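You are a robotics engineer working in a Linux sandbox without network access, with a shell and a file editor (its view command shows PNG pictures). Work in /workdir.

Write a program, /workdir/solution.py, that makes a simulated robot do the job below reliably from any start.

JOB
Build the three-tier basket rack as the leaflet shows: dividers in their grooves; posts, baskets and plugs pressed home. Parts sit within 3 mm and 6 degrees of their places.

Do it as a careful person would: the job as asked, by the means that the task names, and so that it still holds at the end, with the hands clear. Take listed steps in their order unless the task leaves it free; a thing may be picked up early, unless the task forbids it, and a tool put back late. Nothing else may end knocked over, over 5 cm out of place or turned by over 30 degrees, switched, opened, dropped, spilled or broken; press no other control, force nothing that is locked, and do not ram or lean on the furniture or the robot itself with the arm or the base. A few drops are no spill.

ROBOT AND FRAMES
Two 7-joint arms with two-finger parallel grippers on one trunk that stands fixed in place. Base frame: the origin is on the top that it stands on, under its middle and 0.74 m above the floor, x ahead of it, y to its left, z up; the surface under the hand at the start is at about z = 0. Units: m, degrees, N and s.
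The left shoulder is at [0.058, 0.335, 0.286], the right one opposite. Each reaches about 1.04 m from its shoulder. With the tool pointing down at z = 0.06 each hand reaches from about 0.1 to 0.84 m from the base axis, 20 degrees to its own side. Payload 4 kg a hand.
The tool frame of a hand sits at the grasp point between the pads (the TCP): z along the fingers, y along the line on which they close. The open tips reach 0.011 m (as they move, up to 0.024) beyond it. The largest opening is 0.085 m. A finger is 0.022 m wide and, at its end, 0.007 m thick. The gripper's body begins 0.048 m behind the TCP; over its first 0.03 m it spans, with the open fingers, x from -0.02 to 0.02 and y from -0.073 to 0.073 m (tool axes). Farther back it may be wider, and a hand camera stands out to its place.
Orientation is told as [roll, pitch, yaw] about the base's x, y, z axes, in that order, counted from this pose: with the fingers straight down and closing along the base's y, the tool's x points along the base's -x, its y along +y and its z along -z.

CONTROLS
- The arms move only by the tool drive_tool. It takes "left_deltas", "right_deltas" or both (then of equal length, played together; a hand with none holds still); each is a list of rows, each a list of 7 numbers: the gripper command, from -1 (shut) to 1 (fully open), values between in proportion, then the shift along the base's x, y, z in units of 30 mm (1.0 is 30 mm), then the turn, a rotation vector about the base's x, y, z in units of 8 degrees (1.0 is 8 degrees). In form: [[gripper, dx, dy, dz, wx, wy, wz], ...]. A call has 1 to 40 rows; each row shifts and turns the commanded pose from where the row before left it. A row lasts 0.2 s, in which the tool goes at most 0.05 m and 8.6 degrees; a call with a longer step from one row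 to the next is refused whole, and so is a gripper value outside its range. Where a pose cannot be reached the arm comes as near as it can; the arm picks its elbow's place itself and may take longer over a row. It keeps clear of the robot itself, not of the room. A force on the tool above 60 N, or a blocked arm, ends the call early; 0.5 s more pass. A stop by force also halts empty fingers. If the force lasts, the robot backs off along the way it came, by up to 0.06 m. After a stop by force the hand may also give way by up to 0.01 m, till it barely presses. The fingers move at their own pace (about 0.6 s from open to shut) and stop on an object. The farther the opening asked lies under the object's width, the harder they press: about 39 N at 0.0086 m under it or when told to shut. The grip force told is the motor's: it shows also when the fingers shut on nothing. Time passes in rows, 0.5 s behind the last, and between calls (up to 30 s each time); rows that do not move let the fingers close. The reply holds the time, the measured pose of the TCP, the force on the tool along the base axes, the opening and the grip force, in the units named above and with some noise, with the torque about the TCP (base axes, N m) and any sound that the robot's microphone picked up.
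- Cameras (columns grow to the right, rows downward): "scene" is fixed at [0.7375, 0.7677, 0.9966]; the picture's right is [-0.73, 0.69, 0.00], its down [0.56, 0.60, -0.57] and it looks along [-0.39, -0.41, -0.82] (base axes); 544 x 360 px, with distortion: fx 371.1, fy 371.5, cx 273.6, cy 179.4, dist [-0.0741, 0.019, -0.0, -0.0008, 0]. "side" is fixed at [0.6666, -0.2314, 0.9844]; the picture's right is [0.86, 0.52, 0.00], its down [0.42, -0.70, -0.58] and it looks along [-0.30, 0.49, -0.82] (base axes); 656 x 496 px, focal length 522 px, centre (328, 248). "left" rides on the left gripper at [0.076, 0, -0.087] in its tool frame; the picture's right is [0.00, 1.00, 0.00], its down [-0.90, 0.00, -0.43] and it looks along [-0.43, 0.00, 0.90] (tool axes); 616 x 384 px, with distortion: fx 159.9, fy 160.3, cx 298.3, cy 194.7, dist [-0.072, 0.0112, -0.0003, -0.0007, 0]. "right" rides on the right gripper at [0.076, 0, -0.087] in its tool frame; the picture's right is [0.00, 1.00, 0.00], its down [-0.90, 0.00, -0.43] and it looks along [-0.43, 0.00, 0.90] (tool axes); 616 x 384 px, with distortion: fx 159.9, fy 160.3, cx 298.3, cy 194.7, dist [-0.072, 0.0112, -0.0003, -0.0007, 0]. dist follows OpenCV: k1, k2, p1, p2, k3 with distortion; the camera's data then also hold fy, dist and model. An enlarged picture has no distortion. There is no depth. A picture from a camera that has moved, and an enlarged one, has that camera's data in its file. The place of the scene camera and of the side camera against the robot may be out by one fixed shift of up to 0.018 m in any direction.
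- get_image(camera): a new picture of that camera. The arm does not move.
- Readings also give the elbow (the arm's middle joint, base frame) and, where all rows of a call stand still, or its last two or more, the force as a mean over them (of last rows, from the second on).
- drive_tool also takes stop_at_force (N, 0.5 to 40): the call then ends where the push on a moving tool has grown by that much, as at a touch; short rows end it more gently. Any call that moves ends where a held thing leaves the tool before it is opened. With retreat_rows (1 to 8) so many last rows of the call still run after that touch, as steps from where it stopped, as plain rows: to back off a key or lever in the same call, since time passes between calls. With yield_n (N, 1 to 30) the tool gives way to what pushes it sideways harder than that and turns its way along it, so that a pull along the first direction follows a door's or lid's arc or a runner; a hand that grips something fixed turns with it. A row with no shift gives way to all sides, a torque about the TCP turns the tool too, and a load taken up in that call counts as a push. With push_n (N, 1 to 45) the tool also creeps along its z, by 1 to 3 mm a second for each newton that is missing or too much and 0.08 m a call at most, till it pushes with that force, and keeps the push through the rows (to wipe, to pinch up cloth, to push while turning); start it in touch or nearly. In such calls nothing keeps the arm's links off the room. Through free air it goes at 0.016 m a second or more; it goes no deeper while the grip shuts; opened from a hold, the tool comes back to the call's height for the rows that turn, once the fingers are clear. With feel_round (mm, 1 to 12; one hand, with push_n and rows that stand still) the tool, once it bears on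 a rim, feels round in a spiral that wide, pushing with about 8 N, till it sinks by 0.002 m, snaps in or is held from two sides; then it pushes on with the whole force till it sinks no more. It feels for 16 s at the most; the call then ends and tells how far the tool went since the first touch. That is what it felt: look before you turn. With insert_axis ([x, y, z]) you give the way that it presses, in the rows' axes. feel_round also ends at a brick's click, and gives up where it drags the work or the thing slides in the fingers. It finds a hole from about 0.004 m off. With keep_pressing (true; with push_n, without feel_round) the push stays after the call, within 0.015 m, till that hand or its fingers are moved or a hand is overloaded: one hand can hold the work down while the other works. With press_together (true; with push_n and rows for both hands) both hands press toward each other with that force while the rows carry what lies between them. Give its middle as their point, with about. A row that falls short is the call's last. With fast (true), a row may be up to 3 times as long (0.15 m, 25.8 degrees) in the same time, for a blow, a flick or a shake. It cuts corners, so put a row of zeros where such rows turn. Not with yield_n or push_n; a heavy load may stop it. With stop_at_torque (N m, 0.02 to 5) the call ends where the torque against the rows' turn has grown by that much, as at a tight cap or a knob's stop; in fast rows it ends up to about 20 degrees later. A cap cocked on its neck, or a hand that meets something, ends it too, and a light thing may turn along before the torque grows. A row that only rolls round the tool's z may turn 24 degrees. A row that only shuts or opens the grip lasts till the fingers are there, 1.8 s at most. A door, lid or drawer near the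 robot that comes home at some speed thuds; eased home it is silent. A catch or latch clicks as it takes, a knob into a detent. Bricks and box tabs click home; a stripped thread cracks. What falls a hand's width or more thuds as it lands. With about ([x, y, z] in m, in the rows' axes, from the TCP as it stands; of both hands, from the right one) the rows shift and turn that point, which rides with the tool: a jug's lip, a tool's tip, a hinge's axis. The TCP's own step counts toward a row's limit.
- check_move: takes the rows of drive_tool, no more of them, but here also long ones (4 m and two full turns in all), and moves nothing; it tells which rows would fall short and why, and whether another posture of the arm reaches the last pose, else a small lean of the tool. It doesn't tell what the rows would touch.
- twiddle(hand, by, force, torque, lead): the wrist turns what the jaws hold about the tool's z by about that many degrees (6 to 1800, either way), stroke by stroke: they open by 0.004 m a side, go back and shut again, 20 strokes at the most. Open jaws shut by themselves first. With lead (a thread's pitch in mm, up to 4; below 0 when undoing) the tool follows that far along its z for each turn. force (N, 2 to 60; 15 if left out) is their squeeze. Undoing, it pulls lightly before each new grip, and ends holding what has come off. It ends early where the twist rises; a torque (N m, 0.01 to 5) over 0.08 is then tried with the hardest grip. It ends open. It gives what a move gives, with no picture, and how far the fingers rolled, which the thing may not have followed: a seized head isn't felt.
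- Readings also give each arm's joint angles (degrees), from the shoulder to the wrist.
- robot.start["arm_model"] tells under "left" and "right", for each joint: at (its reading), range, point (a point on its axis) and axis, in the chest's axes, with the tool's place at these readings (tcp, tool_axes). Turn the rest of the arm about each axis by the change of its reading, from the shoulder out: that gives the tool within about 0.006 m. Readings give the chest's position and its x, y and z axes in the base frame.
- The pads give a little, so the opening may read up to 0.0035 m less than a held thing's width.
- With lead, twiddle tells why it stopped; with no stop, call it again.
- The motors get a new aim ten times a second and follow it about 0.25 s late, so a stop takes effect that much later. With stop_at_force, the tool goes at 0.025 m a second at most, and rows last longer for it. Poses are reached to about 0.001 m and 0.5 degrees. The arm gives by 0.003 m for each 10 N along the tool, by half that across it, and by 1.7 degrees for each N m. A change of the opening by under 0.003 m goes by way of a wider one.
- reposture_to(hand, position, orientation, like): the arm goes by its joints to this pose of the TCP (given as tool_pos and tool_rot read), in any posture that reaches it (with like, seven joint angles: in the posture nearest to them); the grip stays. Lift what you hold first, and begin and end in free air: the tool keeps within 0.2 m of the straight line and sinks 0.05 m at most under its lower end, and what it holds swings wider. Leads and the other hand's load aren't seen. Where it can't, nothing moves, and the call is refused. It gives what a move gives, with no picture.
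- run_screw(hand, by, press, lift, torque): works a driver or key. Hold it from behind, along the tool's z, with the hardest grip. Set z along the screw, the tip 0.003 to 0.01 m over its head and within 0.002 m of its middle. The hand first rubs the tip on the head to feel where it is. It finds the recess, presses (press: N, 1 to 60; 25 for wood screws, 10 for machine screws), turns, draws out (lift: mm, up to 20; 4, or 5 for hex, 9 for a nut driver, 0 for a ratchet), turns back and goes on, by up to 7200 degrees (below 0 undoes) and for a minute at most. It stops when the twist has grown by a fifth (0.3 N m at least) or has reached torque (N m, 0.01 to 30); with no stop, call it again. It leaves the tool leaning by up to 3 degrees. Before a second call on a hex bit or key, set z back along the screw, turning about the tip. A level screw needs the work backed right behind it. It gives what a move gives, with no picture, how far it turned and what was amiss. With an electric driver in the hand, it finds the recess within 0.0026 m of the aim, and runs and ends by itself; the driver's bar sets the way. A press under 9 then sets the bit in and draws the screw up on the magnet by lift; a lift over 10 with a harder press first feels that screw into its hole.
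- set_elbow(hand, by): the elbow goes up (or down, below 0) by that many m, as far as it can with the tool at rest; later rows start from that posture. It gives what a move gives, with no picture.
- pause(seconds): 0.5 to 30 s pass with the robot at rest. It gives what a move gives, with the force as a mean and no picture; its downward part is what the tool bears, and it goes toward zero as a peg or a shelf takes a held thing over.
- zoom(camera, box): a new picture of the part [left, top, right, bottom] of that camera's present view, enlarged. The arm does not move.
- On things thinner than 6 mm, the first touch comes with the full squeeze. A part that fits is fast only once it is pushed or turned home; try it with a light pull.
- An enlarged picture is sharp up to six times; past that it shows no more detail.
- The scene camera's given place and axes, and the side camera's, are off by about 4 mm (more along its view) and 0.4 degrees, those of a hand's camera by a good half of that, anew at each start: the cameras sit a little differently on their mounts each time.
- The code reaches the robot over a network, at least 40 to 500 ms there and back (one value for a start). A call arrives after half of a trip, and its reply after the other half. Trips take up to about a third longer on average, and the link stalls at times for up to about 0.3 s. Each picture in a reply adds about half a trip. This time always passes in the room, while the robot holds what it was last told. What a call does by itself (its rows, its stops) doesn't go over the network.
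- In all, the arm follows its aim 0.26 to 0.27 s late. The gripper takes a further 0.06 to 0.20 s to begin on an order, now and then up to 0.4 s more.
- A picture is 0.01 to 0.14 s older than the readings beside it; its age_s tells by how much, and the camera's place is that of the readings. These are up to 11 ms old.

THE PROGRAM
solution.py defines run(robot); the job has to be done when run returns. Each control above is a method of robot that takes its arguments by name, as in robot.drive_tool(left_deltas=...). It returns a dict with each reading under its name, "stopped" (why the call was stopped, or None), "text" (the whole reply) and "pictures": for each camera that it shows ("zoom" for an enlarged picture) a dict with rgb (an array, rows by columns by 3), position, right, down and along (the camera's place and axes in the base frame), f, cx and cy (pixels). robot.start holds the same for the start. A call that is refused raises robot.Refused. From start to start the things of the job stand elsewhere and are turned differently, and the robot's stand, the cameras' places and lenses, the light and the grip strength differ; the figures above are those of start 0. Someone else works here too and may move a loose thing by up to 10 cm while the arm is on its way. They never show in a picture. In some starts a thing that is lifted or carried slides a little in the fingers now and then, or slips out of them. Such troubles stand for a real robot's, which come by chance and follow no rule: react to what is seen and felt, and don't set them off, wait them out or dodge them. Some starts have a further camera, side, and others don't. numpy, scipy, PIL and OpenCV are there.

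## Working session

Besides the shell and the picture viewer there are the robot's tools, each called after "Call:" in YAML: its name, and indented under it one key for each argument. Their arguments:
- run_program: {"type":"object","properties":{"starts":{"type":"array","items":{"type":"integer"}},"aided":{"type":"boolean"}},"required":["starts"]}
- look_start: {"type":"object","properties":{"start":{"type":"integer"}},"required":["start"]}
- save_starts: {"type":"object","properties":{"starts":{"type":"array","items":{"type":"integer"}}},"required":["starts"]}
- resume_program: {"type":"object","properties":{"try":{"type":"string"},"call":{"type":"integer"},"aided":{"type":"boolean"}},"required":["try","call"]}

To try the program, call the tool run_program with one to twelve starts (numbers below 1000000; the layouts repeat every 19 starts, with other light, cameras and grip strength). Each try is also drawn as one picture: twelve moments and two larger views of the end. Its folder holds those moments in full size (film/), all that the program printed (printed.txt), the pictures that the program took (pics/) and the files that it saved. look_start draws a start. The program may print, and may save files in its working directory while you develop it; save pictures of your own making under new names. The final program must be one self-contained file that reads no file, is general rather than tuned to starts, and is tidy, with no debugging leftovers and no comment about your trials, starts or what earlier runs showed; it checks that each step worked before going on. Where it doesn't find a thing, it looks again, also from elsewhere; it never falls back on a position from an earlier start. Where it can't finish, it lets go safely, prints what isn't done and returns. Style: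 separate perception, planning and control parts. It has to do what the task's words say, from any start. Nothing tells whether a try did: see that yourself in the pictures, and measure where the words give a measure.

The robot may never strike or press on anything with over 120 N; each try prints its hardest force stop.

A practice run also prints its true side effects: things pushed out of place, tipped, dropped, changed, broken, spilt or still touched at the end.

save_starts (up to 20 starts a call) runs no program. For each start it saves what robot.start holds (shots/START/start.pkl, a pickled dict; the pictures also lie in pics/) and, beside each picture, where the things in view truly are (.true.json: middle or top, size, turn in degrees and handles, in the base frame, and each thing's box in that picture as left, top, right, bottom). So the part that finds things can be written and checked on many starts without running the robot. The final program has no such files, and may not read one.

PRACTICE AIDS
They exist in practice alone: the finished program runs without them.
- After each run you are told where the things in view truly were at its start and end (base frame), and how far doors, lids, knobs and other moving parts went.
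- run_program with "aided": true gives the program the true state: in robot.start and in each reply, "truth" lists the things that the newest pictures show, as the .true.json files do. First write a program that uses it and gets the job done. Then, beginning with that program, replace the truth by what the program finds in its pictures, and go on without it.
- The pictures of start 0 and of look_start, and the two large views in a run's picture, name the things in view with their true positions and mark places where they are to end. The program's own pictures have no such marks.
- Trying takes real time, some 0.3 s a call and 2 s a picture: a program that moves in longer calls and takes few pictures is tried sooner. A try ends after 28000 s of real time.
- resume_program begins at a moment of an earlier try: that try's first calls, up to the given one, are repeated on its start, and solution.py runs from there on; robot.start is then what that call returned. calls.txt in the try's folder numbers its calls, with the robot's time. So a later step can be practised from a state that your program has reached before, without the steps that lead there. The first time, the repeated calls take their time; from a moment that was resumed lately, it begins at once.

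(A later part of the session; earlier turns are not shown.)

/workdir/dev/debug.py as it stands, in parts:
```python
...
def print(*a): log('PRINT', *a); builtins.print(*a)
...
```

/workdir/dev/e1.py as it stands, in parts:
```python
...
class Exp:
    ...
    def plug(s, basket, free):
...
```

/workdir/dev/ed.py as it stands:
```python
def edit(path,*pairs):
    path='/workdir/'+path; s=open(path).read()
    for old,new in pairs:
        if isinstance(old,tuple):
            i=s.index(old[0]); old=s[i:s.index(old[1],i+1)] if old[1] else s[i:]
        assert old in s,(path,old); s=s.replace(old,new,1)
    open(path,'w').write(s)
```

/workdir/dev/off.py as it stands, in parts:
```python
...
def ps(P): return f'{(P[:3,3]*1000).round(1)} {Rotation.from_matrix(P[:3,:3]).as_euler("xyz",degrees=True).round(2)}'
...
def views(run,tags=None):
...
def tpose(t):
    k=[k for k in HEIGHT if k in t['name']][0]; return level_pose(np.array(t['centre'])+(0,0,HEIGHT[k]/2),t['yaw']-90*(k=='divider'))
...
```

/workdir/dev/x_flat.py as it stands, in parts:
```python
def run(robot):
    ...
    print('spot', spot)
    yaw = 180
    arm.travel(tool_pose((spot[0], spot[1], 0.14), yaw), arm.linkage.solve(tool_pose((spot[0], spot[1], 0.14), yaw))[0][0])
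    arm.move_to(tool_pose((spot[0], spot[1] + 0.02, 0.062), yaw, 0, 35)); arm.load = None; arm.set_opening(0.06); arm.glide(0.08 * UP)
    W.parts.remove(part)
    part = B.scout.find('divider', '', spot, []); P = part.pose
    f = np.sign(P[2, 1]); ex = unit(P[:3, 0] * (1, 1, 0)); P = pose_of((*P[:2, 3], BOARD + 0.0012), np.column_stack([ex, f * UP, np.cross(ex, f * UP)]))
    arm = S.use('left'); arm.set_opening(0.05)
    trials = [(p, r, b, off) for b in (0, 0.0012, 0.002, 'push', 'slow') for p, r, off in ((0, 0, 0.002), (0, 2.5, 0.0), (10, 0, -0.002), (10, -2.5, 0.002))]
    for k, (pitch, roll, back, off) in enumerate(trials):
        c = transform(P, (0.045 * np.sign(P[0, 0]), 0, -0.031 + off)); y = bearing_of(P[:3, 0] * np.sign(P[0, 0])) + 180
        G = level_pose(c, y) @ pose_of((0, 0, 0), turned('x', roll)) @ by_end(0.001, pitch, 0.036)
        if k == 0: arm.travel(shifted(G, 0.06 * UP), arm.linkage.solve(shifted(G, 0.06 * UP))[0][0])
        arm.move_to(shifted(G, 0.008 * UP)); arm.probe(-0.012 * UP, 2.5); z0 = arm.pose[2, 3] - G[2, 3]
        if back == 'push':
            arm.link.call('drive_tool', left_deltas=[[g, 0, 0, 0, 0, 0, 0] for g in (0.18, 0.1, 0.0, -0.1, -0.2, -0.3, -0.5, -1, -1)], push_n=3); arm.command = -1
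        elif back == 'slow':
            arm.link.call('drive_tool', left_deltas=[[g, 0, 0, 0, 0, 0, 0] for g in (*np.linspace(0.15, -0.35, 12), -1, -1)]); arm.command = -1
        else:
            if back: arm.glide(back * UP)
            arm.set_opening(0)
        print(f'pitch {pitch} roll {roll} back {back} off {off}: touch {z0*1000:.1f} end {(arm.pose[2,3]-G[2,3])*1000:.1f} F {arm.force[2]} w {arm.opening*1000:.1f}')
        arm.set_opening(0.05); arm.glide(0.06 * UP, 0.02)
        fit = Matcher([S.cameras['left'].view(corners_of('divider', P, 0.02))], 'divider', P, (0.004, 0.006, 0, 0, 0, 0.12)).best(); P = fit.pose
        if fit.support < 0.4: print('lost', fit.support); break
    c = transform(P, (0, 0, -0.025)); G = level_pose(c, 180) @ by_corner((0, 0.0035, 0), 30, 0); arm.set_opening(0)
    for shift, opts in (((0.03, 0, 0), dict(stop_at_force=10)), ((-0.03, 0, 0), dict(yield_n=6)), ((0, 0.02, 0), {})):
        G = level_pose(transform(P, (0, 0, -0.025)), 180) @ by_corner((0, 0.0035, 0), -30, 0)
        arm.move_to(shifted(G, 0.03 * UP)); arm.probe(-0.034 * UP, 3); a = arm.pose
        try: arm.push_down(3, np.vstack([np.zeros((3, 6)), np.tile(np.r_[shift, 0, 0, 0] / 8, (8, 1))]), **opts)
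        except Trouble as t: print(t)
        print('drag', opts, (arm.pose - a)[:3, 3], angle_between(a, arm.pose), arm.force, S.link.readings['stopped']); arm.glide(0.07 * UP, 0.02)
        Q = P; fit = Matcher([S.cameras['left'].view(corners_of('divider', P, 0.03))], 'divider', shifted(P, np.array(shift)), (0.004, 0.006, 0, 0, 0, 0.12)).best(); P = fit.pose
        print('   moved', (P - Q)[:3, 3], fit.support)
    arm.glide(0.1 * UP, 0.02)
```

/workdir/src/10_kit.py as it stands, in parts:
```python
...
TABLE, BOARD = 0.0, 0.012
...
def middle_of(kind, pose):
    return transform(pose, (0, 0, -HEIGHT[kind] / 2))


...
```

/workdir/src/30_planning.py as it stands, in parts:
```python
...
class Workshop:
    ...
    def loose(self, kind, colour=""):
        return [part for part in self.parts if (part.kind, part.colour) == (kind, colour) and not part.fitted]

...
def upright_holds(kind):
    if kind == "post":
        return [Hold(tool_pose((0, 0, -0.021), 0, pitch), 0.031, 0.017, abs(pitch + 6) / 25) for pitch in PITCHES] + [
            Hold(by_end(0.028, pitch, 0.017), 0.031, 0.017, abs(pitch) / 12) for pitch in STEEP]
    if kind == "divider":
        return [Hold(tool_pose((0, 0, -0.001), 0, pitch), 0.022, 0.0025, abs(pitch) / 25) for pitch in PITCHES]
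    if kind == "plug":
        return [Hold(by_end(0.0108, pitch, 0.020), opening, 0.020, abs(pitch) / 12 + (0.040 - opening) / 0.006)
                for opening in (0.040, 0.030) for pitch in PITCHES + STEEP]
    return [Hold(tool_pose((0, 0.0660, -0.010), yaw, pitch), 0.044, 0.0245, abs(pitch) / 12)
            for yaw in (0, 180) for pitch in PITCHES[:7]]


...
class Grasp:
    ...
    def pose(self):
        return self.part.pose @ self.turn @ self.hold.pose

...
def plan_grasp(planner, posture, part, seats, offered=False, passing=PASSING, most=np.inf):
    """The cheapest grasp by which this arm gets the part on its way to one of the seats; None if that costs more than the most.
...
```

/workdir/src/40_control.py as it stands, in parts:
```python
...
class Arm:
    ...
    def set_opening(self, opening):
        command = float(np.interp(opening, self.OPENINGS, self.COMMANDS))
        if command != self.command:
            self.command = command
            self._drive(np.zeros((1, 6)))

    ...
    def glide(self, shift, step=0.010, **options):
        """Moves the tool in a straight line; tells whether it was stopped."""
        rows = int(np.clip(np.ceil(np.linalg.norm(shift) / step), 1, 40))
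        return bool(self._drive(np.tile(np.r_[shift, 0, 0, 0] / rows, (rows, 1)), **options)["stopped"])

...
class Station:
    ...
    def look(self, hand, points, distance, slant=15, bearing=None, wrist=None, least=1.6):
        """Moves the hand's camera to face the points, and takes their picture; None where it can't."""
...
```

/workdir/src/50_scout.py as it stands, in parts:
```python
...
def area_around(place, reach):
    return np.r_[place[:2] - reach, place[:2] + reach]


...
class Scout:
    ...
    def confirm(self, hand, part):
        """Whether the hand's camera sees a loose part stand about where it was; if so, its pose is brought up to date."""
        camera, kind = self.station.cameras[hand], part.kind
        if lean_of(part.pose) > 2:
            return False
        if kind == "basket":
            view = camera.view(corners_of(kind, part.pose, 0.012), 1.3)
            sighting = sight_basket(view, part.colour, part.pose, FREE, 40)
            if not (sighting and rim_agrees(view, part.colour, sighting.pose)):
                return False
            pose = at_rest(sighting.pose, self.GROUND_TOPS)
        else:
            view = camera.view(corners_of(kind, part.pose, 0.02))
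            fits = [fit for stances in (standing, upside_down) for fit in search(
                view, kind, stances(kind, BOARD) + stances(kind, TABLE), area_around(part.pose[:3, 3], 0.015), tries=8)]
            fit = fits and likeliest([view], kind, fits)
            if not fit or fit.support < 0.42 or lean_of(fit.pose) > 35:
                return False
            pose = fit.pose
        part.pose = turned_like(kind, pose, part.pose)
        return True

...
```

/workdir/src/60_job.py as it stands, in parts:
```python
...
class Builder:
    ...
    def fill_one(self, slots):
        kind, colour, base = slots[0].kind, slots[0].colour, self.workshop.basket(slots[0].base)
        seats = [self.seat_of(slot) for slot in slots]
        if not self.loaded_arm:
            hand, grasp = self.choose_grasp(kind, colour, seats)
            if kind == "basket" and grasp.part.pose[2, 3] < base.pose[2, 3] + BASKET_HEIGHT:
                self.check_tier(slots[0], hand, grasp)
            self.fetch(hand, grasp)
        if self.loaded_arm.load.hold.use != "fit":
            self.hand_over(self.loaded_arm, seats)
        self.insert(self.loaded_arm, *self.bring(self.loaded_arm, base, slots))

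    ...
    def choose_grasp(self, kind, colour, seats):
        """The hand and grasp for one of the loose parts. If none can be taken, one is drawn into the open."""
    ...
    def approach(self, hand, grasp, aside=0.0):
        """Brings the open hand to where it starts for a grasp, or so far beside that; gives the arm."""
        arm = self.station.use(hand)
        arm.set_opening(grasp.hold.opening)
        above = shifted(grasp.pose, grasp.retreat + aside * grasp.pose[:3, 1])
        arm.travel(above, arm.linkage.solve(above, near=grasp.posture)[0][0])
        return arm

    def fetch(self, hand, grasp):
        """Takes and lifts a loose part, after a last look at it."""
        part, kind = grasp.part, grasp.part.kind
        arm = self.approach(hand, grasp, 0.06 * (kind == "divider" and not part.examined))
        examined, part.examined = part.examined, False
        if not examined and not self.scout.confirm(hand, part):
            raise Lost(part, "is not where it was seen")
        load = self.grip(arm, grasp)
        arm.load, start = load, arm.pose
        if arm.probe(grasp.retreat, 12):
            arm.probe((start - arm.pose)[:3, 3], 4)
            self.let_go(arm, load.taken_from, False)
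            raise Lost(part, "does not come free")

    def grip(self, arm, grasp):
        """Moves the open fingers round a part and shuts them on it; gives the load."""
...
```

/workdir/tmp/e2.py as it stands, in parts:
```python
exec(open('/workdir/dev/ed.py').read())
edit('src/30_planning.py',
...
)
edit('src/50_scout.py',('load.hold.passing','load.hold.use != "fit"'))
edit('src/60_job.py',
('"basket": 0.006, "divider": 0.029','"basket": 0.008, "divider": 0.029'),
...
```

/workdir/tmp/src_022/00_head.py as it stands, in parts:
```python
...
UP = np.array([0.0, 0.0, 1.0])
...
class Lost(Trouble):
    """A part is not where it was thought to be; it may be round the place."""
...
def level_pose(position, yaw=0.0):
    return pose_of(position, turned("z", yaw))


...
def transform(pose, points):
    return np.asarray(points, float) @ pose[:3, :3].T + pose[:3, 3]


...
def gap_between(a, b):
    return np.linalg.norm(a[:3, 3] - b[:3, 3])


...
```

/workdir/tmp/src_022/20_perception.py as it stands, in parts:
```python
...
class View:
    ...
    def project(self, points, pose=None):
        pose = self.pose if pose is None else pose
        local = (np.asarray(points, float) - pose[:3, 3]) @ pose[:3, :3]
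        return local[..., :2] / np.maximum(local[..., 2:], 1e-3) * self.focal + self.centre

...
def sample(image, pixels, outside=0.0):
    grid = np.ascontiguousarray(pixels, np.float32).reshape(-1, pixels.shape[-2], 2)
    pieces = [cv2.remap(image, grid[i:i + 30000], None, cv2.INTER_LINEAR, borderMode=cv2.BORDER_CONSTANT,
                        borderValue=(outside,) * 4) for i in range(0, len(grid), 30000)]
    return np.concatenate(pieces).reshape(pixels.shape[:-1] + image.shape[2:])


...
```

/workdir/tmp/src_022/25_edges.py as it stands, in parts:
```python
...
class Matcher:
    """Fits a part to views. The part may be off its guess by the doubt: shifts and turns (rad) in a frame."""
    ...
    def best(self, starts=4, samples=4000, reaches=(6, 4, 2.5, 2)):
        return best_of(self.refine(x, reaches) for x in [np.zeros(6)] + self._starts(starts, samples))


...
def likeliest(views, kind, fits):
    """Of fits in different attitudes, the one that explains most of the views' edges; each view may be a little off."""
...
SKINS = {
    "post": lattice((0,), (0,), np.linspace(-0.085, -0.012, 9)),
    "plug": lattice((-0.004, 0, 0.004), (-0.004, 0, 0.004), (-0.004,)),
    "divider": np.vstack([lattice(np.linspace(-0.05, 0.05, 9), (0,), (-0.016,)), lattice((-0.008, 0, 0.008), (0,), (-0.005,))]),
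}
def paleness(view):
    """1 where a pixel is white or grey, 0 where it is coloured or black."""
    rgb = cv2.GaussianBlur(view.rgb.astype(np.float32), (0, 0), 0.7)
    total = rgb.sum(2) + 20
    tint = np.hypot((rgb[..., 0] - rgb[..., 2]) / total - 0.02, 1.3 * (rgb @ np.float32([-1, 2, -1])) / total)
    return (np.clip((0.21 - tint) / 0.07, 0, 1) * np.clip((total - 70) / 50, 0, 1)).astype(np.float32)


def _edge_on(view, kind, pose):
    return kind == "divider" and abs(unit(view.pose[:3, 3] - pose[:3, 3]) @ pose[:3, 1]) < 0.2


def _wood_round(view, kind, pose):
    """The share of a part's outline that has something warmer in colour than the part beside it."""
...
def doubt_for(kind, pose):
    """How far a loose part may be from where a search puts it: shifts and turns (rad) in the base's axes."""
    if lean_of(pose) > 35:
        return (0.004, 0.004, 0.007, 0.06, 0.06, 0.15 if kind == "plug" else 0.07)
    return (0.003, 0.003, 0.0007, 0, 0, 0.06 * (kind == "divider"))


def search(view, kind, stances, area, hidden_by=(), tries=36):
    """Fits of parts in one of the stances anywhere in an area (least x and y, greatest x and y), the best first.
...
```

Call:
run_program:
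  starts: [42,47]
  aided: true

```text
start 42: the program crashed; ended at 12 s after 5 calls; force stops 0; side effects: none; picture: runs/025_start42/film.png
truly, at the start (base frame, m): grey divider middle [0.385, 0.55, 0.037], turned 90.0 degrees; grey divider middle [0.385, 0.595, 0.037], turned 90.0 degrees; grey divider middle [0.385, 0.64, 0.037], turned 90.0 degrees; grey divider middle [0.385, 0.685, 0.037], turned 90.0 degrees; pink basket middle [0.218, -0.12, 0.036], turned 107.0 degrees; yellow basket middle [0.218, 0.605, 0.036], turned 90.0 degrees; short post middle [0.415, -0.105, 0.067], turned 90.0 degrees; short post middle [0.415, -0.059, 0.067], turned 90.0 degrees; short post middle [0.415, -0.013, 0.067], turned 90.0 degrees; short post middle [0.415, 0.033, 0.067], turned 90.0 degrees; short post middle [0.35, -0.105, 0.067], turned 90.0 degrees; short post middle [0.35, -0.059, 0.067], turned 90.0 degrees; short post middle [0.35, -0.013, 0.067], turned 90.0 degrees; short post middle [0.35, 0.033, 0.067], turned 90.0 degrees; domed plug middle [0.349, 0.227, 0.024], turned 164.0 degrees; domed plug middle [0.397, 0.314, 0.024], turned -44.0 degrees
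truly, at the end (base frame, m): grey divider middle [0.385, 0.55, 0.037], turned 90.0 degrees; grey divider middle [0.385, 0.595, 0.037], turned 90.0 degrees; grey divider middle [0.385, 0.64, 0.037], turned 90.0 degrees; grey divider middle [0.385, 0.685, 0.037], turned 90.0 degrees; pink basket middle [0.218, -0.12, 0.036], turned 107.0 degrees; yellow basket middle [0.218, 0.605, 0.036], turned 90.0 degrees; short post middle [0.415, -0.105, 0.067], turned 90.0 degrees; short post middle [0.415, -0.059, 0.067], turned 90.0 degrees; short post middle [0.415, -0.013, 0.067], turned 90.0 degrees; short post middle [0.415, 0.033, 0.067], turned 90.0 degrees; short post middle [0.35, -0.105, 0.067], turned 90.0 degrees; short post middle [0.35, -0.059, 0.067], turned 90.0 degrees; short post middle [0.35, -0.013, 0.067], turned 90.0 degrees; short post middle [0.35, 0.033, 0.067], turned 90.0 degrees; domed plug middle [0.349, 0.227, 0.024], turned 164.0 degrees; domed plug middle [0.397, 0.314, 0.024], turned -44.0 degrees
Traceback (most recent call last):
  File "solution.py", line 2574, in run
    B.fetch(*B.choose_grasp('divider', '', seats)); arm = B.loaded_arm; part = arm.load.part
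    ~~~~~~~^^^^^^^^^^^^^^^^^^^^^^^^^^^^^^^^^^^^^^^
  File "solution.py", line 2238, in fetch
    raise Lost(part, "is not where it was seen")
<run_path>.Lost: the divider is not where it was seen

start 47: the program crashed; ended at 13 s after 5 calls; force stops 0; side effects: none; picture: runs/025_start47/film.png
truly, at the start (base frame, m): grey divider middle [0.385, 0.55, 0.037], turned 90.0 degrees; grey divider middle [0.385, 0.595, 0.037], turned 90.0 degrees; grey divider middle [0.385, 0.64, 0.037], turned 90.0 degrees; grey divider middle [0.385, 0.685, 0.037], turned 90.0 degrees; pink basket middle [0.229, -0.046, 0.036], turned 95.0 degrees; yellow basket middle [0.218, 0.605, 0.036], turned 90.0 degrees; short post middle [0.415, -0.105, 0.067], turned 90.0 degrees; short post middle [0.415, -0.059, 0.067], turned 90.0 degrees; short post middle [0.415, -0.013, 0.067], turned 90.0 degrees; short post middle [0.415, 0.033, 0.067], turned 90.0 degrees; short post middle [0.35, -0.105, 0.067], turned 90.0 degrees; short post middle [0.35, -0.059, 0.067], turned 90.0 degrees; short post middle [0.35, -0.013, 0.067], turned 90.0 degrees; short post middle [0.35, 0.033, 0.067], turned 90.0 degrees; domed plug middle [0.49, 0.437, 0.012], turned -103.0 degrees; domed plug middle [0.368, 0.35, 0.024], turned -33.0 degrees
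truly, at the end (base frame, m): grey divider middle [0.385, 0.55, 0.037], turned 90.0 degrees; grey divider middle [0.385, 0.595, 0.037], turned 90.0 degrees; grey divider middle [0.385, 0.64, 0.037], turned 90.0 degrees; grey divider middle [0.385, 0.685, 0.037], turned 90.0 degrees; pink basket middle [0.229, -0.046, 0.036], turned 95.0 degrees; yellow basket middle [0.218, 0.605, 0.036], turned 90.0 degrees; short post middle [0.415, -0.105, 0.067], turned 90.0 degrees; short post middle [0.415, -0.059, 0.067], turned 90.0 degrees; short post middle [0.415, -0.013, 0.067], turned 90.0 degrees; short post middle [0.415, 0.033, 0.067], turned 90.0 degrees; short post middle [0.35, -0.105, 0.067], turned 90.0 degrees; short post middle [0.35, -0.059, 0.067], turned 90.0 degrees; short post middle [0.35, -0.013, 0.067], turned 90.0 degrees; short post middle [0.35, 0.033, 0.067], turned 90.0 degrees; domed plug middle [0.49, 0.437, 0.012], turned -103.0 degrees; domed plug middle [0.368, 0.35, 0.024], turned -33.0 degrees
Traceback (most recent call last):
  File "solution.py", line 2574, in run
    B.fetch(*B.choose_grasp('divider', '', seats)); arm = B.loaded_arm; part = arm.load.part
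    ~~~~~~~^^^^^^^^^^^^^^^^^^^^^^^^^^^^^^^^^^^^^^^
  File "solution.py", line 2238, in fetch
    raise Lost(part, "is not where it was seen")
<run_path>.Lost: the divider is not where it was seen
```

```bash
cd /workdir; cut -c1-220 runs/025_start42/log.txt | grep -v TRUE; dev/mm 2 1 runs/025_start42/c0005.png runs/025_start47/c0005.png
```

```text
  @choose_grasp ===== divider [0.385 0.55  0.061] left hold 1.00 use=fit open=0.022 cost 3.12 (0.6s)
#1 t=6.0 r repos err=[-0.5 -0.4 -0.2] dq=1.1 -> [0.3295, -0.3304, 0.3798] [0.0, 0.2, -140.0] F[-0.5, 0.9, 0.5] T[0.02, -0.01, -0.01] w=0.0853 
#2 t=7.2 l drive g=-0.48 d=[0. 0. 0.]  -> [0.4204, 0.4871, 0.3222] [0.0, 0.0, 0.0] F[-0.5, -0.4, -0.2] T[-0.02, -0.01, -0.03] w=0.0224 
#3 t=9.7 l repos err=[ 0.   0.4 -0.2] dq=1.8 -> [0.4443, 0.5286, 0.2154] [-7.2, -16.2, -5.4] F[0.6, 0.5, -0.1] T[0.01, 0.01, -0.04] w=0.0224 
#4 t=12.2 l repos err=[-0.2 -0.   0.2] dq=2.0 -> [0.3848, 0.61, 0.1322] [0.1, -25.0, -0.1] F[-0.3, 0.6, 0.0] T[0.01, -0.03, 0.01] w=0.0224 
#5 zoom left confirm
  @search divider 0.32@[383, 557, 36] (0.1s)
  @search divider  (0.0s)
  @confirm False [385. 550.  61.] [0. 0. 0.] (0.2s)
```

View /workdir/tmp/m.png

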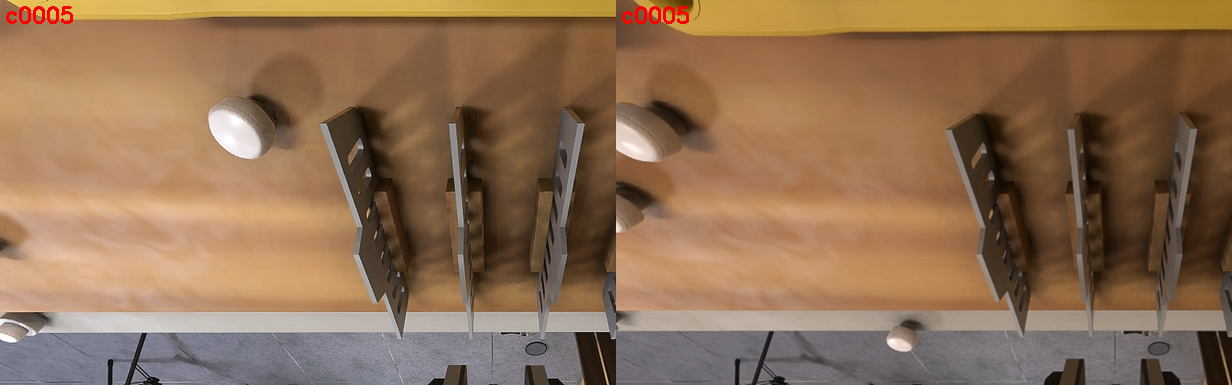

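```bash
cd /workdir; cat > tmp/t.py <<'E'
exec(open('/workdir/dev/off.py').read())
def tint(v,px):
    rgb=np.median(sample(v.rgb,px[None])[0].astype(float),0); t=rgb.sum()+20
    return round(float(np.hypot((rgb[0]-rgb[2])/t-0.02,1.3*(rgb@[-1,2,-1])/t)),2),rgb.astype(int)
for v in views('025_*'):
    P=level_pose((.385,.55,.061)); f=Matcher([v],'divider',P,doubt_for('divider',P)).best()
    print(v.run,ps(f.pose),f.support,_edge_on(v,'divider',f.pose),_wood_round(v,'divider',f.pose),tint(v,v.project(transform(f.pose,SKINS['divider']))))
ims=[]
for v in views('022_*',('inspect','confirm')):
    for t in v.truth:
        if 'divider' in t['name'] and t['tilt']<3:
            P=tpose(t); u=v.project(middle_of('divider',P)[None])[0]
            if np.abs(u-v.size/2).max()<45:
                f=Matcher([v],'divider',P,(0.002,0.002,0.002,0.04,0.04,0.03)).best(); px=v.project(transform(f.pose,SKINS['divider']))
                pl=sample(paleness(v),px[None]).mean(); w=_wood_round(v,'divider',f.pose)
                if pl<0.85 or (P[2,3]<0.066 and w<0.8): print(v.run,v.name,v.tag,f'z {P[2,3]:.2f} sup {f.support:.2f} pale {pl:.2f} wood {w:.2f}',*tint(v,px))
E
OMP_NUM_THREADS=1 python tmp/t.py
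```

```text
42 [384.6 551.9  61. ] [ 0.    0.   -0.05] 0.6157619888856286 False 0.44936708860759494 (0.13, array([74, 59, 45]))
47 [385.6 553.8  60.8] [0.  0.  0.1] 0.542575172133347 False 0.5 (0.16, array([66, 49, 36]))
50 c0360 inspect z 0.08 sup 0.12 pale 0.16 wood 0.28 0.23 [208 170  95]
50 c0360 inspect z 0.18 sup 0.17 pale 0.00 wood 0.12 0.31 [218 188  82]
50 c0369 inspect z 0.08 sup 0.13 pale 0.12 wood 0.17 0.24 [183 149  80]
50 c0369 inspect z 0.18 sup 0.19 pale 0.00 wood 0.11 0.31 [200 175  78]
51 c0281 inspect z 0.08 sup 0.24 pale 0.81 wood 0.88 0.09 [102  93 104]
51 c0288 inspect z 0.08 sup 0.22 pale 0.85 wood 0.48 0.15 [139 110 124]
51 c0394 inspect z 0.08 sup 0.10 pale 0.76 wood 0.60 0.12 [124  98  81]
51 c0394 inspect z 0.18 sup 0.15 pale 0.00 wood 0.23 0.26 [222 193 100]
51 c0401 inspect z 0.08 sup 0.11 pale 0.76 wood 0.57 0.08 [110  92  81]
51 c0401 inspect z 0.18 sup 0.17 pale 0.03 wood 0.25 0.25 [214 186  98]
52 c0201 inspect z 0.08 sup 0.19 pale 0.50 wood 0.24 0.17 [174 127 131]
52 c0201 inspect z 0.08 sup 0.28 pale 0.64 wood 0.34 0.14 [112  87  95]
52 c0209 inspect z 0.08 sup 0.22 pale 0.51 wood 0.29 0.19 [164 114 117]
52 c0209 inspect z 0.08 sup 0.32 pale 0.61 wood 0.32 0.15 [114  86  92]
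52 c0228 inspect z 0.08 sup 0.14 pale 0.79 wood 0.69 0.15 [91 68 73]
52 c0313 inspect z 0.08 sup 0.16 pale 0.33 wood 0.10 0.25 [95 58 58]
52 c0313 inspect z 0.18 sup 0.47 pale 0.28 wood 0.19 0.21 [88 57 55]
52 c0323 inspect z 0.08 sup 0.17 pale 0.66 wood 0.68 0.15 [89 66 71]
52 c0329 inspect z 0.08 sup 0.15 pale 0.35 wood 0.07 0.24 [99 61 63]
52 c0329 inspect z 0.18 sup 0.48 pale 0.29 wood 0.21 0.21 [94 61 59]
52 c0339 inspect z 0.08 sup 0.14 pale 0.56 wood 0.67 0.14 [85 65 69]
52 c0345 inspect z 0.08 sup 0.15 pale 0.33 wood 0.05 0.25 [94 57 58]
52 c0345 inspect z 0.18 sup 0.48 pale 0.26 wood 0.22 0.21 [88 58 56]
52 c0355 inspect z 0.08 sup 0.15 pale 0.66 wood 0.68 0.15 [84 63 67]
52 c0361 inspect z 0.08 sup 0.15 pale 0.33 wood 0.08 0.25 [109  68  68]
52 c0361 inspect z 0.18 sup 0.45 pale 0.25 wood 0.19 0.22 [104  67  66]
52 c0371 inspect z 0.08 sup 0.13 pale 0.58 wood 0.62 0.15 [98 73 78]
52 c0377 inspect z 0.08 sup 0.16 pale 0.33 wood 0.09 0.26 [100  60  61]
52 c0377 inspect z 0.18 sup 0.47 pale 0.26 wood 0.18 0.22 [93 60 58]
52 c0387 inspect z 0.08 sup 0.16 pale 0.63 wood 0.67 0.16 [77 56 59]
52 c0393 inspect z 0.08 sup 0.17 pale 0.33 wood 0.09 0.26 [95 58 59]
52 c0393 inspect z 0.18 sup 0.48 pale 0.28 wood 0.21 0.22 [91 59 57]
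52 c0403 inspect z 0.08 sup 0.15 pale 0.56 wood 0.68 0.13 [84 65 66]
52 c0409 inspect z 0.08 sup 0.15 pale 0.33 wood 0.05 0.25 [101  61  62]
52 c0409 inspect z 0.18 sup 0.46 pale 0.28 wood 0.19 0.21 [95 63 60]
52 c0419 inspect z 0.08 sup 0.12 pale 0.50 wood 0.59 0.15 [88 66 69]
52 c0425 inspect z 0.08 sup 0.16 pale 0.31 wood 0.08 0.24 [93 58 60]
52 c0425 inspect z 0.18 sup 0.47 pale 0.24 wood 0.18 0.21 [88 57 55]
52 c0452 inspect z 0.08 sup 0.15 pale 0.43 wood 0.60 0.16 [188 146 107]
52 c0452 inspect z 0.18 sup 0.14 pale 0.00 wood 0.48 0.24 [254 223 122]
52 c0459 inspect z 0.08 sup 0.16 pale 0.35 wood 0.57 0.18 [159 116  85]
52 c0459 inspect z 0.18 sup 0.16 pale 0.06 wood 0.38 0.25 [243 202 107]
53 c0192 inspect z 0.08 sup 0.35 pale 0.65 wood 0.16 0.15 [135 101 109]
53 c0301 inspect z 0.08 sup 0.16 pale 0.85 wood 0.60 0.14 [169 147 104]
53 c0301 inspect z 0.18 sup 0.15 pale 0.03 wood 0.42 0.23 [231 205 116]
53 c0308 inspect z 0.18 sup 0.15 pale 0.12 wood 0.40 0.23 [248 220 125]
54 c0232 inspect z 0.08 sup 0.21 pale 0.49 wood 0.16 0.18 [171 121 127]
54 c0232 inspect z 0.08 sup 0.32 pale 0.73 wood 0.33 0.21 [110  74  76]
54 c0239 inspect z 0.08 sup 0.22 pale 0.52 wood 0.16 0.2 [161 112 118]
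54 c0239 inspect z 0.08 sup 0.34 pale 0.73 wood 0.34 0.21 [116  78  84]
54 c0341 inspect z 0.08 sup 0.02 pale 0.71 wood 0.48 0.13 [128  97  94]
54 c0341 inspect z 0.18 sup 0.16 pale 0.00 wood 0.22 0.25 [245 209 110]
54 c0348 inspect z 0.08 sup 0.04 pale 0.64 wood 0.44 0.2 [143  96  84]
54 c0348 inspect z 0.18 sup 0.16 pale 0.03 wood 0.46 0.24 [243 210 115]
55 c0182 inspect z 0.08 sup 0.40 pale 0.24 wood 0.02 0.28 [90 51 50]
55 c0189 inspect z 0.08 sup 0.13 pale 0.35 wood 0.08 0.18 [222 155 145]
55 c0290 inspect z 0.08 sup 0.08 pale 0.35 wood 0.69 0.18 [104  72  67]
55 c0290 inspect z 0.18 sup 0.23 pale 0.00 wood 0.40 0.28 [234 181  86]
55 c0297 inspect z 0.08 sup 0.07 pale 0.23 wood 0.46 0.27 [93 55 51]
55 c0297 inspect z 0.18 sup 0.23 pale 0.00 wood 0.37 0.29 [227 174  82]
56 c0245 inspect z 0.08 sup 0.21 pale 0.83 wood 0.74 0.15 [98 77 87]
56 c0342 inspect z 0.18 sup 0.20 pale 0.31 wood 0.50 0.19 [253 239 154]
56 c0349 inspect z 0.18 sup 0.20 pale 0.36 wood 0.54 0.21 [254 253 159]
57 c0223 inspect z 0.08 sup 0.20 pale 0.38 wood 0.13 0.2 [201 138 146]
57 c0230 inspect z 0.08 sup 0.16 pale 0.38 wood 0.15 0.19 [186 131 138]
57 c0335 inspect z 0.08 sup 0.14 pale 0.61 wood 0.59 0.17 [152 110  86]
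57 c0335 inspect z 0.18 sup 0.14 pale 0.00 wood 0.26 0.28 [216 187  92]
57 c0342 inspect z 0.08 sup 0.13 pale 0.67 wood 0.54 0.14 [175 135 104]
57 c0342 inspect z 0.18 sup 0.15 pale 0.00 wood 0.43 0.26 [240 211 109]
58 c0194 inspect z 0.08 sup 0.39 pale 0.50 wood 0.29 0.21 [124  88 103]
58 c0201 inspect z 0.08 sup 0.10 pale 0.55 wood 0.05 0.17 [221 162 172]
58 c0303 inspect z 0.08 sup 0.06 pale 0.72 wood 0.43 0.09 [109  92  95]
58 c0303 inspect z 0.18 sup 0.18 pale 0.00 wood 0.16 0.26 [231 193  99]
58 c0310 inspect z 0.08 sup 0.02 pale 0.67 wood 0.64 0.13 [109  85  88]
58 c0310 inspect z 0.18 sup 0.17 pale 0.00 wood 0.21 0.26 [213 178  91]
59 c0215 inspect z 0.08 sup 0.37 pale 0.65 wood 0.22 0.17 [131  97 108]
60 c0211 inspect z 0.08 sup 0.32 pale 0.72 wood 0.77 0.09 [106  90  97]
60 c0218 inspect z 0.08 sup 0.25 pale 0.04 wood 0.10 0.23 [201 132 144]
60 c0322 inspect z 0.08 sup 0.08 pale 0.41 wood 0.48 0.21 [145  98  77]
60 c0322 inspect z 0.18 sup 0.15 pale 0.00 wood 0.21 0.27 [230 188  94]
60 c0329 inspect z 0.08 sup 0.09 pale 0.36 wood 0.47 0.19 [125  85  78]
60 c0329 inspect z 0.18 sup 0.15 pale 0.00 wood 0.30 0.26 [233 189  97]
61 c0197 inspect z 0.08 sup 0.39 pale 0.63 wood 0.14 0.15 [120  91  97]
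61 c0204 inspect z 0.08 sup 0.29 pale 0.57 wood 0.01 0.18 [178 128 134]
61 c0306 inspect z 0.08 sup 0.02 pale 0.74 wood 0.63 0.13 [183 146 116]
61 c0306 inspect z 0.18 sup 0.15 pale 0.00 wood 0.32 0.24 [252 215 117]
61 c0313 inspect z 0.08 sup 0.01 pale 0.72 wood 0.49 0.14 [175 145 104]
61 c0313 inspect z 0.18 sup 0.16 pale 0.21 wood 0.49 0.24 [167 129  70]
```

```bash
cd /workdir; cat > tmp/e3.py <<'E'
exec(open('/workdir/dev/ed.py').read())
edit('src/25_edges.py',
('"""1 where a pixel is white or grey, 0 where it is coloured or black."""','"""1 where a pixel is white or grey, 0 where it is coloured or black. In the shade, grey takes on the colour round it."""'),
('np.clip((0.21 - tint) / 0.07, 0, 1)','np.clip((np.interp(total, (260, 340), (0.27, 0.21)) - tint) / 0.07, 0, 1)'))
edit('src/50_scout.py',
(('            fits = [fit for stances in (standing, upside_down)','            if not fit or fit.support < 0.42'),
'''            if kind == "divider":
                fits = [Matcher([view], kind, part.pose, doubt_for(kind, part.pose)).best()]
            else:
                fits = [fit for stances in (standing, upside_down) for fit in search(
                    view, kind, stances(kind, BOARD) + stances(kind, TABLE), area_around(part.pose[:3, 3], 0.015), tries=8)]
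            fit = fits and likeliest([view], kind, fits)
'''))
edit('src/60_job.py',
(('        """Takes and lifts a loose part, after a last look at it."""','        load = self.grip(arm, grasp)\n        arm.load, start'),
'''        """Takes and lifts a loose part, after a last look at it. Plugs may stand so close together that the grasp depends on that look."""
        part, kind = grasp.part, grasp.part.kind
        arm = self.approach(hand, grasp, 0.06 * (kind == "divider" and not part.examined))
        if not part.examined and not self.scout.confirm(hand, part):
            raise Lost(part, "is not where it was seen")
        plugs = [plug for plug in self.workshop.loose("plug") if plug is not part and gap_between(plug.pose, grasp.pose) < 0.07]
        if [plug for plug in plugs if self.scout.confirm(hand, plug)]:
            grasp = plan_grasp(arm.planner, arm.posture, part, seats) or grasp
            self.approach(hand, grasp)
        part.examined = False
'''),
('def fetch(self, hand, grasp):','def fetch(self, hand, grasp, seats):'),('self.fetch(hand, grasp)','self.fetch(hand, grasp, seats)'))
edit('dev/x_flat.py',("B.fetch(*B.choose_grasp('divider', '', seats))","B.fetch(*B.choose_grasp('divider', '', seats), seats)"))
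E
python tmp/e3.py; dev/build dev/x_flat.py
```

```text
2617 solution.py
```

Call:
run_program:
  starts: [42,47]
  aided: true

```text
start 42: the program ran to its end; ended at 277 s after 171 calls; force stops 0; side effects: none; picture: runs/026_start42/film.png
truly, at the start (base frame, m): grey divider middle [0.385, 0.55, 0.037], turned 90.0 degrees; grey divider middle [0.385, 0.595, 0.037], turned 90.0 degrees; grey divider middle [0.385, 0.64, 0.037], turned 90.0 degrees; grey divider middle [0.385, 0.685, 0.037], turned 90.0 degrees; pink basket middle [0.218, -0.12, 0.036], turned 107.0 degrees; yellow basket middle [0.218, 0.605, 0.036], turned 90.0 degrees; short post middle [0.415, -0.105, 0.067], turned 90.0 degrees; short post middle [0.415, -0.059, 0.067], turned 90.0 degrees; short post middle [0.415, -0.013, 0.067], turned 90.0 degrees; short post middle [0.415, 0.033, 0.067], turned 90.0 degrees; short post middle [0.35, -0.105, 0.067], turned 90.0 degrees; short post middle [0.35, -0.059, 0.067], turned 90.0 degrees; short post middle [0.35, -0.013, 0.067], turned 90.0 degrees; short post middle [0.35, 0.033, 0.067], turned 90.0 degrees; domed plug middle [0.349, 0.227, 0.024], turned 164.0 degrees; domed plug middle [0.397, 0.314, 0.024], turned -44.0 degrees
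truly, at the end (base frame, m): grey divider middle [0.382, 0.473, 0.013], turned -57.0 degrees; grey divider middle [0.385, 0.595, 0.037], turned 90.0 degrees; grey divider middle [0.385, 0.64, 0.037], turned 90.0 degrees; grey divider middle [0.385, 0.685, 0.037], turned 90.0 degrees; pink basket middle [0.218, -0.12, 0.036], turned 107.0 degrees; yellow basket middle [0.218, 0.605, 0.036], turned 90.0 degrees; short post middle [0.415, -0.105, 0.067], turned 90.0 degrees; short post middle [0.415, -0.059, 0.067], turned 90.0 degrees; short post middle [0.415, -0.013, 0.067], turned 90.0 degrees; short post middle [0.415, 0.033, 0.067], turned 90.0 degrees; short post middle [0.35, -0.105, 0.067], turned 90.0 degrees; short post middle [0.35, -0.059, 0.067], turned 90.0 degrees; short post middle [0.35, -0.013, 0.067], turned 90.0 degrees; short post middle [0.35, 0.033, 0.067], turned 90.0 degrees; domed plug middle [0.349, 0.227, 0.024], turned 164.0 degrees; domed plug middle [0.397, 0.314, 0.024], turned -44.0 degrees
spot [0.37 0.46 0.03]
pitch 0 roll 0 back 0 off 0.002: touch -1.7 end 3.2 F 10.6 w 0.0
pitch 0 roll 2.5 back 0 off 0.0: touch -0.8 end 3.2 F 8.6 w 0.0
pitch 10 roll 0 back 0 off -0.002: touch -1.6 end 0.4 F 5.1 w 36.1
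pitch 10 roll -2.5 back 0 off 0.002: touch -0.7 end 3.0 F 8.1 w 0.0
pitch 0 roll 0 back 0.0012 off 0.002: touch -1.7 end 3.3 F 8.8 w 0.1
pitch 0 roll 2.5 back 0.0012 off 0.0: touch -0.6 end 3.2 F 5.3 w 0.1
pitch 10 roll 0 back 0.0012 off -0.002: touch -1.7 end 0.5 F 3.3 w 35.9
pitch 10 roll -2.5 back 0.0012 off 0.002: touch -0.9 end 3.0 F 6.4 w 0.1
pitch 0 roll 0 back 0.002 off 0.002: touch -1.8 end 3.3 F 7.0 w 0.0
pitch 0 roll 2.5 back 0.002 off 0.0: touch -0.6 end 3.3 F 4.0 w 0.4
pitch 10 roll 0 back 0.002 off -0.002: touch -1.7 end 0.4 F 0.3 w 36.4
pitch 10 roll -2.5 back 0.002 off 0.002: touch -0.7 end 3.1 F 4.4 w 0.1
pitch 0 roll 0 back push off 0.002: touch -1.7 end 0.5 F 3.2 w 36.3
pitch 0 roll 2.5 back push off 0.0: touch -0.8 end 3.4 F 2.6 w 0.0
pitch 10 roll 0 back push off -0.002: touch -1.7 end 0.4 F 2.5 w 36.1
pitch 10 roll -2.5 back push off 0.002: touch -0.5 end 3.1 F 3.9 w 0.1
pitch 0 roll 0 back slow off 0.002: touch -1.9 end 3.1 F 11.1 w 0.1
pitch 0 roll 2.5 back slow off 0.0: touch -0.8 end 3.0 F 9.4 w 0.0
pitch 10 roll 0 back slow off -0.002: touch -1.7 end 0.6 F 5.7 w 35.9
pitch 10 roll -2.5 back slow off 0.002: touch -0.6 end 3.1 F 9.7 w 0.0
drag {'stop_at_force': 10} [ 0.03    0.0004 -0.0004] 0.0 [-1.1  0.   1.8] None
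   moved [0.0222 0.0008 0.    ] 0.8470705397028486
drag {'yield_n': 6} [-0.0309  0.0001  0.    ] 0.1414213472624318 [ 0.7 -0.1  0.9] None
   moved [-0.0238 -0.0003  0.    ] 0.8534488018243886
drag {} [ 0.0004  0.0201 -0.0002] 0.10000000000000002 [ 0.2 -0.9  2.9] None
   moved [-0.0012  0.016   0.    ] 0.8459893856234938

start 47: the program ran to its end; ended at 303 s after 170 calls; force stops 0; side effects: none; picture: runs/026_start47/film.png
truly, at the start (base frame, m): grey divider middle [0.385, 0.55, 0.037], turned 90.0 degrees; grey divider middle [0.385, 0.595, 0.037], turned 90.0 degrees; grey divider middle [0.385, 0.64, 0.037], turned 90.0 degrees; grey divider middle [0.385, 0.685, 0.037], turned 90.0 degrees; pink basket middle [0.229, -0.046, 0.036], turned 95.0 degrees; yellow basket middle [0.218, 0.605, 0.036], turned 90.0 degrees; short post middle [0.415, -0.105, 0.067], turned 90.0 degrees; short post middle [0.415, -0.059, 0.067], turned 90.0 degrees; short post middle [0.415, -0.013, 0.067], turned 90.0 degrees; short post middle [0.415, 0.033, 0.067], turned 90.0 degrees; short post middle [0.35, -0.105, 0.067], turned 90.0 degrees; short post middle [0.35, -0.059, 0.067], turned 90.0 degrees; short post middle [0.35, -0.013, 0.067], turned 90.0 degrees; short post middle [0.35, 0.033, 0.067], turned 90.0 degrees; domed plug middle [0.49, 0.437, 0.012], turned -103.0 degrees; domed plug middle [0.368, 0.35, 0.024], turned -33.0 degrees
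truly, at the end (base frame, m): grey divider middle [0.369, 0.487, 0.013], turned -39.0 degrees; grey divider middle [0.385, 0.595, 0.037], turned 90.0 degrees; grey divider middle [0.385, 0.64, 0.037], turned 90.0 degrees; grey divider middle [0.385, 0.685, 0.037], turned 90.0 degrees; pink basket middle [0.229, -0.046, 0.036], turned 95.0 degrees; yellow basket middle [0.218, 0.605, 0.036], turned 90.0 degrees; short post middle [0.415, -0.105, 0.067], turned 90.0 degrees; short post middle [0.415, -0.059, 0.067], turned 90.0 degrees; short post middle [0.415, -0.013, 0.067], turned 90.0 degrees; short post middle [0.415, 0.033, 0.067], turned 90.0 degrees; short post middle [0.35, -0.105, 0.067], turned 90.0 degrees; short post middle [0.35, -0.059, 0.067], turned 90.0 degrees; short post middle [0.35, -0.013, 0.067], turned 90.0 degrees; short post middle [0.35, 0.033, 0.067], turned 90.0 degrees; domed plug middle [0.49, 0.437, 0.012], turned -103.0 degrees; domed plug middle [0.368, 0.35, 0.024], turned -33.0 degrees
spot [0.37 0.46 0.03]
pitch 0 roll 0 back 0 off 0.002: touch -1.7 end 3.3 F 10.6 w 0.1
pitch 0 roll 2.5 back 0 off 0.0: touch -0.8 end 3.2 F 7.9 w 0.0
pitch 10 roll 0 back 0 off -0.002: touch -1.7 end 0.4 F 4.4 w 35.8
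pitch 10 roll -2.5 back 0 off 0.002: touch -0.5 end 3.1 F 7.8 w 0.0
pitch 0 roll 0 back 0.0012 off 0.002: touch -1.7 end 3.4 F 8.2 w 0.0
pitch 0 roll 2.5 back 0.0012 off 0.0: touch -0.5 end 3.2 F 5.6 w 0.1
pitch 10 roll 0 back 0.0012 off -0.002: touch -1.7 end 0.3 F 2.6 w 36.1
pitch 10 roll -2.5 back 0.0012 off 0.002: touch -0.8 end 3.1 F 6.0 w 0.0
pitch 0 roll 0 back 0.002 off 0.002: touch -1.8 end 3.5 F 6.6 w 0.1
pitch 0 roll 2.5 back 0.002 off 0.0: touch -0.7 end 3.3 F 4.7 w 0.0
pitch 10 roll 0 back 0.002 off -0.002: touch -1.8 end 0.6 F 1.3 w 35.8
pitch 10 roll -2.5 back 0.002 off 0.002: touch -0.6 end 3.1 F 5.1 w 0.0
pitch 0 roll 0 back push off 0.002: touch -1.7 end 3.5 F 1.5 w 0.0
pitch 0 roll 2.5 back push off 0.0: touch -0.7 end 3.3 F 2.6 w 0.2
pitch 10 roll 0 back push off -0.002: touch -1.7 end 0.5 F 3.2 w 36.1
pitch 10 roll -2.5 back push off 0.002: touch -0.4 end 3.3 F 0.7 w 0.0
pitch 0 roll 0 back slow off 0.002: touch -1.6 end 0.4 F 4.9 w 36.1
pitch 0 roll 2.5 back slow off 0.0: touch -0.7 end 3.2 F 8.1 w 0.0
pitch 10 roll 0 back slow off -0.002: touch -1.6 end 0.3 F 5.5 w 35.9
pitch 10 roll -2.5 back slow off 0.002: touch -0.6 end 3.0 F 8.1 w 0.0
drag {'stop_at_force': 10} [0.0304 0.0005 0.0002] 0.10000000000000445 [-1.2 -0.2  2.2] None
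   moved [0.0196 0.0005 0.    ] 0.5306299440801137
drag {'yield_n': 6} [-0.0307 -0.0002  0.    ] 0.14158167590371692 [-0.2  0.6 -0.8] None
   moved [-0.0243 -0.0004  0.    ] 0.5896243117214075
drag {} [0.0002 0.0194 0.    ] 0.2000000000000001 [ 0.  -1.3  3.1] None
   moved [-0.0006  0.0087  0.    ] 0.5874299969047183
```

```bash
cd /workdir; cat > tmp/e4.py <<'E'
exec(open('/workdir/dev/ed.py').read())
edit('dev/x_flat.py',(("    trials = [","    for k, (pitch"),"    trials = [(p, r, b, off) for b in (0, 'soft', 'softer') for p, r, off in ((0, 0, -0.002), (10, 0, 0.002), (22, 0, 0.002), (-10, 0, 0.002), (10, 1, 0.0), (10, -1, 0), (22, 2, 0), (22, -2, 0), (0, 0, 0.002))]\n"),
("        elif back == 'slow':","        elif back in ('soft', 'softer'):\n            arm.set_opening(0.031 if back == 'soft' else 0.0335); w = arm.opening; f = arm.link.readings['left_grasp_force']; arm.set_opening(0); print(f'   first {w*1000:.1f} {f}')\n        elif back == 'slow':"),
(("    c = transform(P, (0, 0, -0.025)); G","    arm.glide(0.1 * UP"),""))
E
python tmp/e4.py; dev/build dev/x_flat.py
```

```text
2610 solution.py
```

Call:
run_program:
  starts: [42]
  aided: true

```text
start 42: the program crashed; ended at 84 s after 38 calls; force stops 0; side effects: none; picture: runs/027_start42/film.png
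truly, at the start (base frame, m): grey divider middle [0.385, 0.55, 0.037], turned 90.0 degrees; grey divider middle [0.385, 0.595, 0.037], turned 90.0 degrees; grey divider middle [0.385, 0.64, 0.037], turned 90.0 degrees; grey divider middle [0.385, 0.685, 0.037], turned 90.0 degrees; pink basket middle [0.218, -0.12, 0.036], turned 107.0 degrees; yellow basket middle [0.218, 0.605, 0.036], turned 90.0 degrees; short post middle [0.415, -0.105, 0.067], turned 90.0 degrees; short post middle [0.415, -0.059, 0.067], turned 90.0 degrees; short post middle [0.415, -0.013, 0.067], turned 90.0 degrees; short post middle [0.415, 0.033, 0.067], turned 90.0 degrees; short post middle [0.35, -0.105, 0.067], turned 90.0 degrees; short post middle [0.35, -0.059, 0.067], turned 90.0 degrees; short post middle [0.35, -0.013, 0.067], turned 90.0 degrees; short post middle [0.35, 0.033, 0.067], turned 90.0 degrees; domed plug middle [0.349, 0.227, 0.024], turned 164.0 degrees; domed plug middle [0.397, 0.314, 0.024], turned -44.0 degrees
truly, at the end (base frame, m): grey divider middle [0.382, 0.471, 0.013], turned -74.0 degrees; grey divider middle [0.385, 0.595, 0.037], turned 90.0 degrees; grey divider middle [0.385, 0.64, 0.037], turned 90.0 degrees; grey divider middle [0.385, 0.685, 0.037], turned 90.0 degrees; pink basket middle [0.218, -0.12, 0.036], turned 107.0 degrees; yellow basket middle [0.218, 0.605, 0.036], turned 90.0 degrees; short post middle [0.415, -0.105, 0.067], turned 90.0 degrees; short post middle [0.415, -0.059, 0.067], turned 90.0 degrees; short post middle [0.415, -0.013, 0.067], turned 90.0 degrees; short post middle [0.415, 0.033, 0.067], turned 90.0 degrees; short post middle [0.35, -0.105, 0.067], turned 90.0 degrees; short post middle [0.35,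 -0.059, 0.067], turned 90.0 degrees; short post middle [0.35, -0.013, 0.067], turned 90.0 degrees; short post middle [0.35, 0.033, 0.067], turned 90.0 degrees; domed plug middle [0.349, 0.227, 0.024], turned 164.0 degrees; domed plug middle [0.397, 0.314, 0.024], turned -44.0 degrees
spot [0.37 0.46 0.03]
pitch 0 roll 0 back 0 off -0.002: touch -1.8 end 3.2 F 11.6 w 0.0
pitch 10 roll 0 back 0 off 0.002: touch -1.9 end 0.3 F 4.8 w 35.9
Traceback (most recent call last):
  File "solution.py", line 2596, in run
    arm.move_to(shifted(G, 0.008 * UP)); arm.probe(-0.012 * UP, 2.5); z0 = arm.pose[2, 3] - G[2, 3]
    ~~~~~~~~~~~^^^^^^^^^^^^^^^^^^^^^^^^
  File "solution.py", line 1721, in move_to
    self._reposture(pose, self._posture_for(pose))
                          ~~~~~~~~~~~~~~~~~^^^^^^
  File "solution.py", line 1714, in _posture_for
    raise Trouble(f"a pose is out of the {self.hand} arm's reach")
<run_path>.Trouble: a pose is out of the left arm's reach
```

```bash
cd /workdir; sed -i 's/(22, 0, 0.002)/(-22, 0, 0.002)/; s/(22, 2, 0), (22, -2, 0)/(-22, 2, 0), (-22, -2, 0)/' dev/x_flat.py; dev/build dev/x_flat.py
```

```text
2610 solution.py
```

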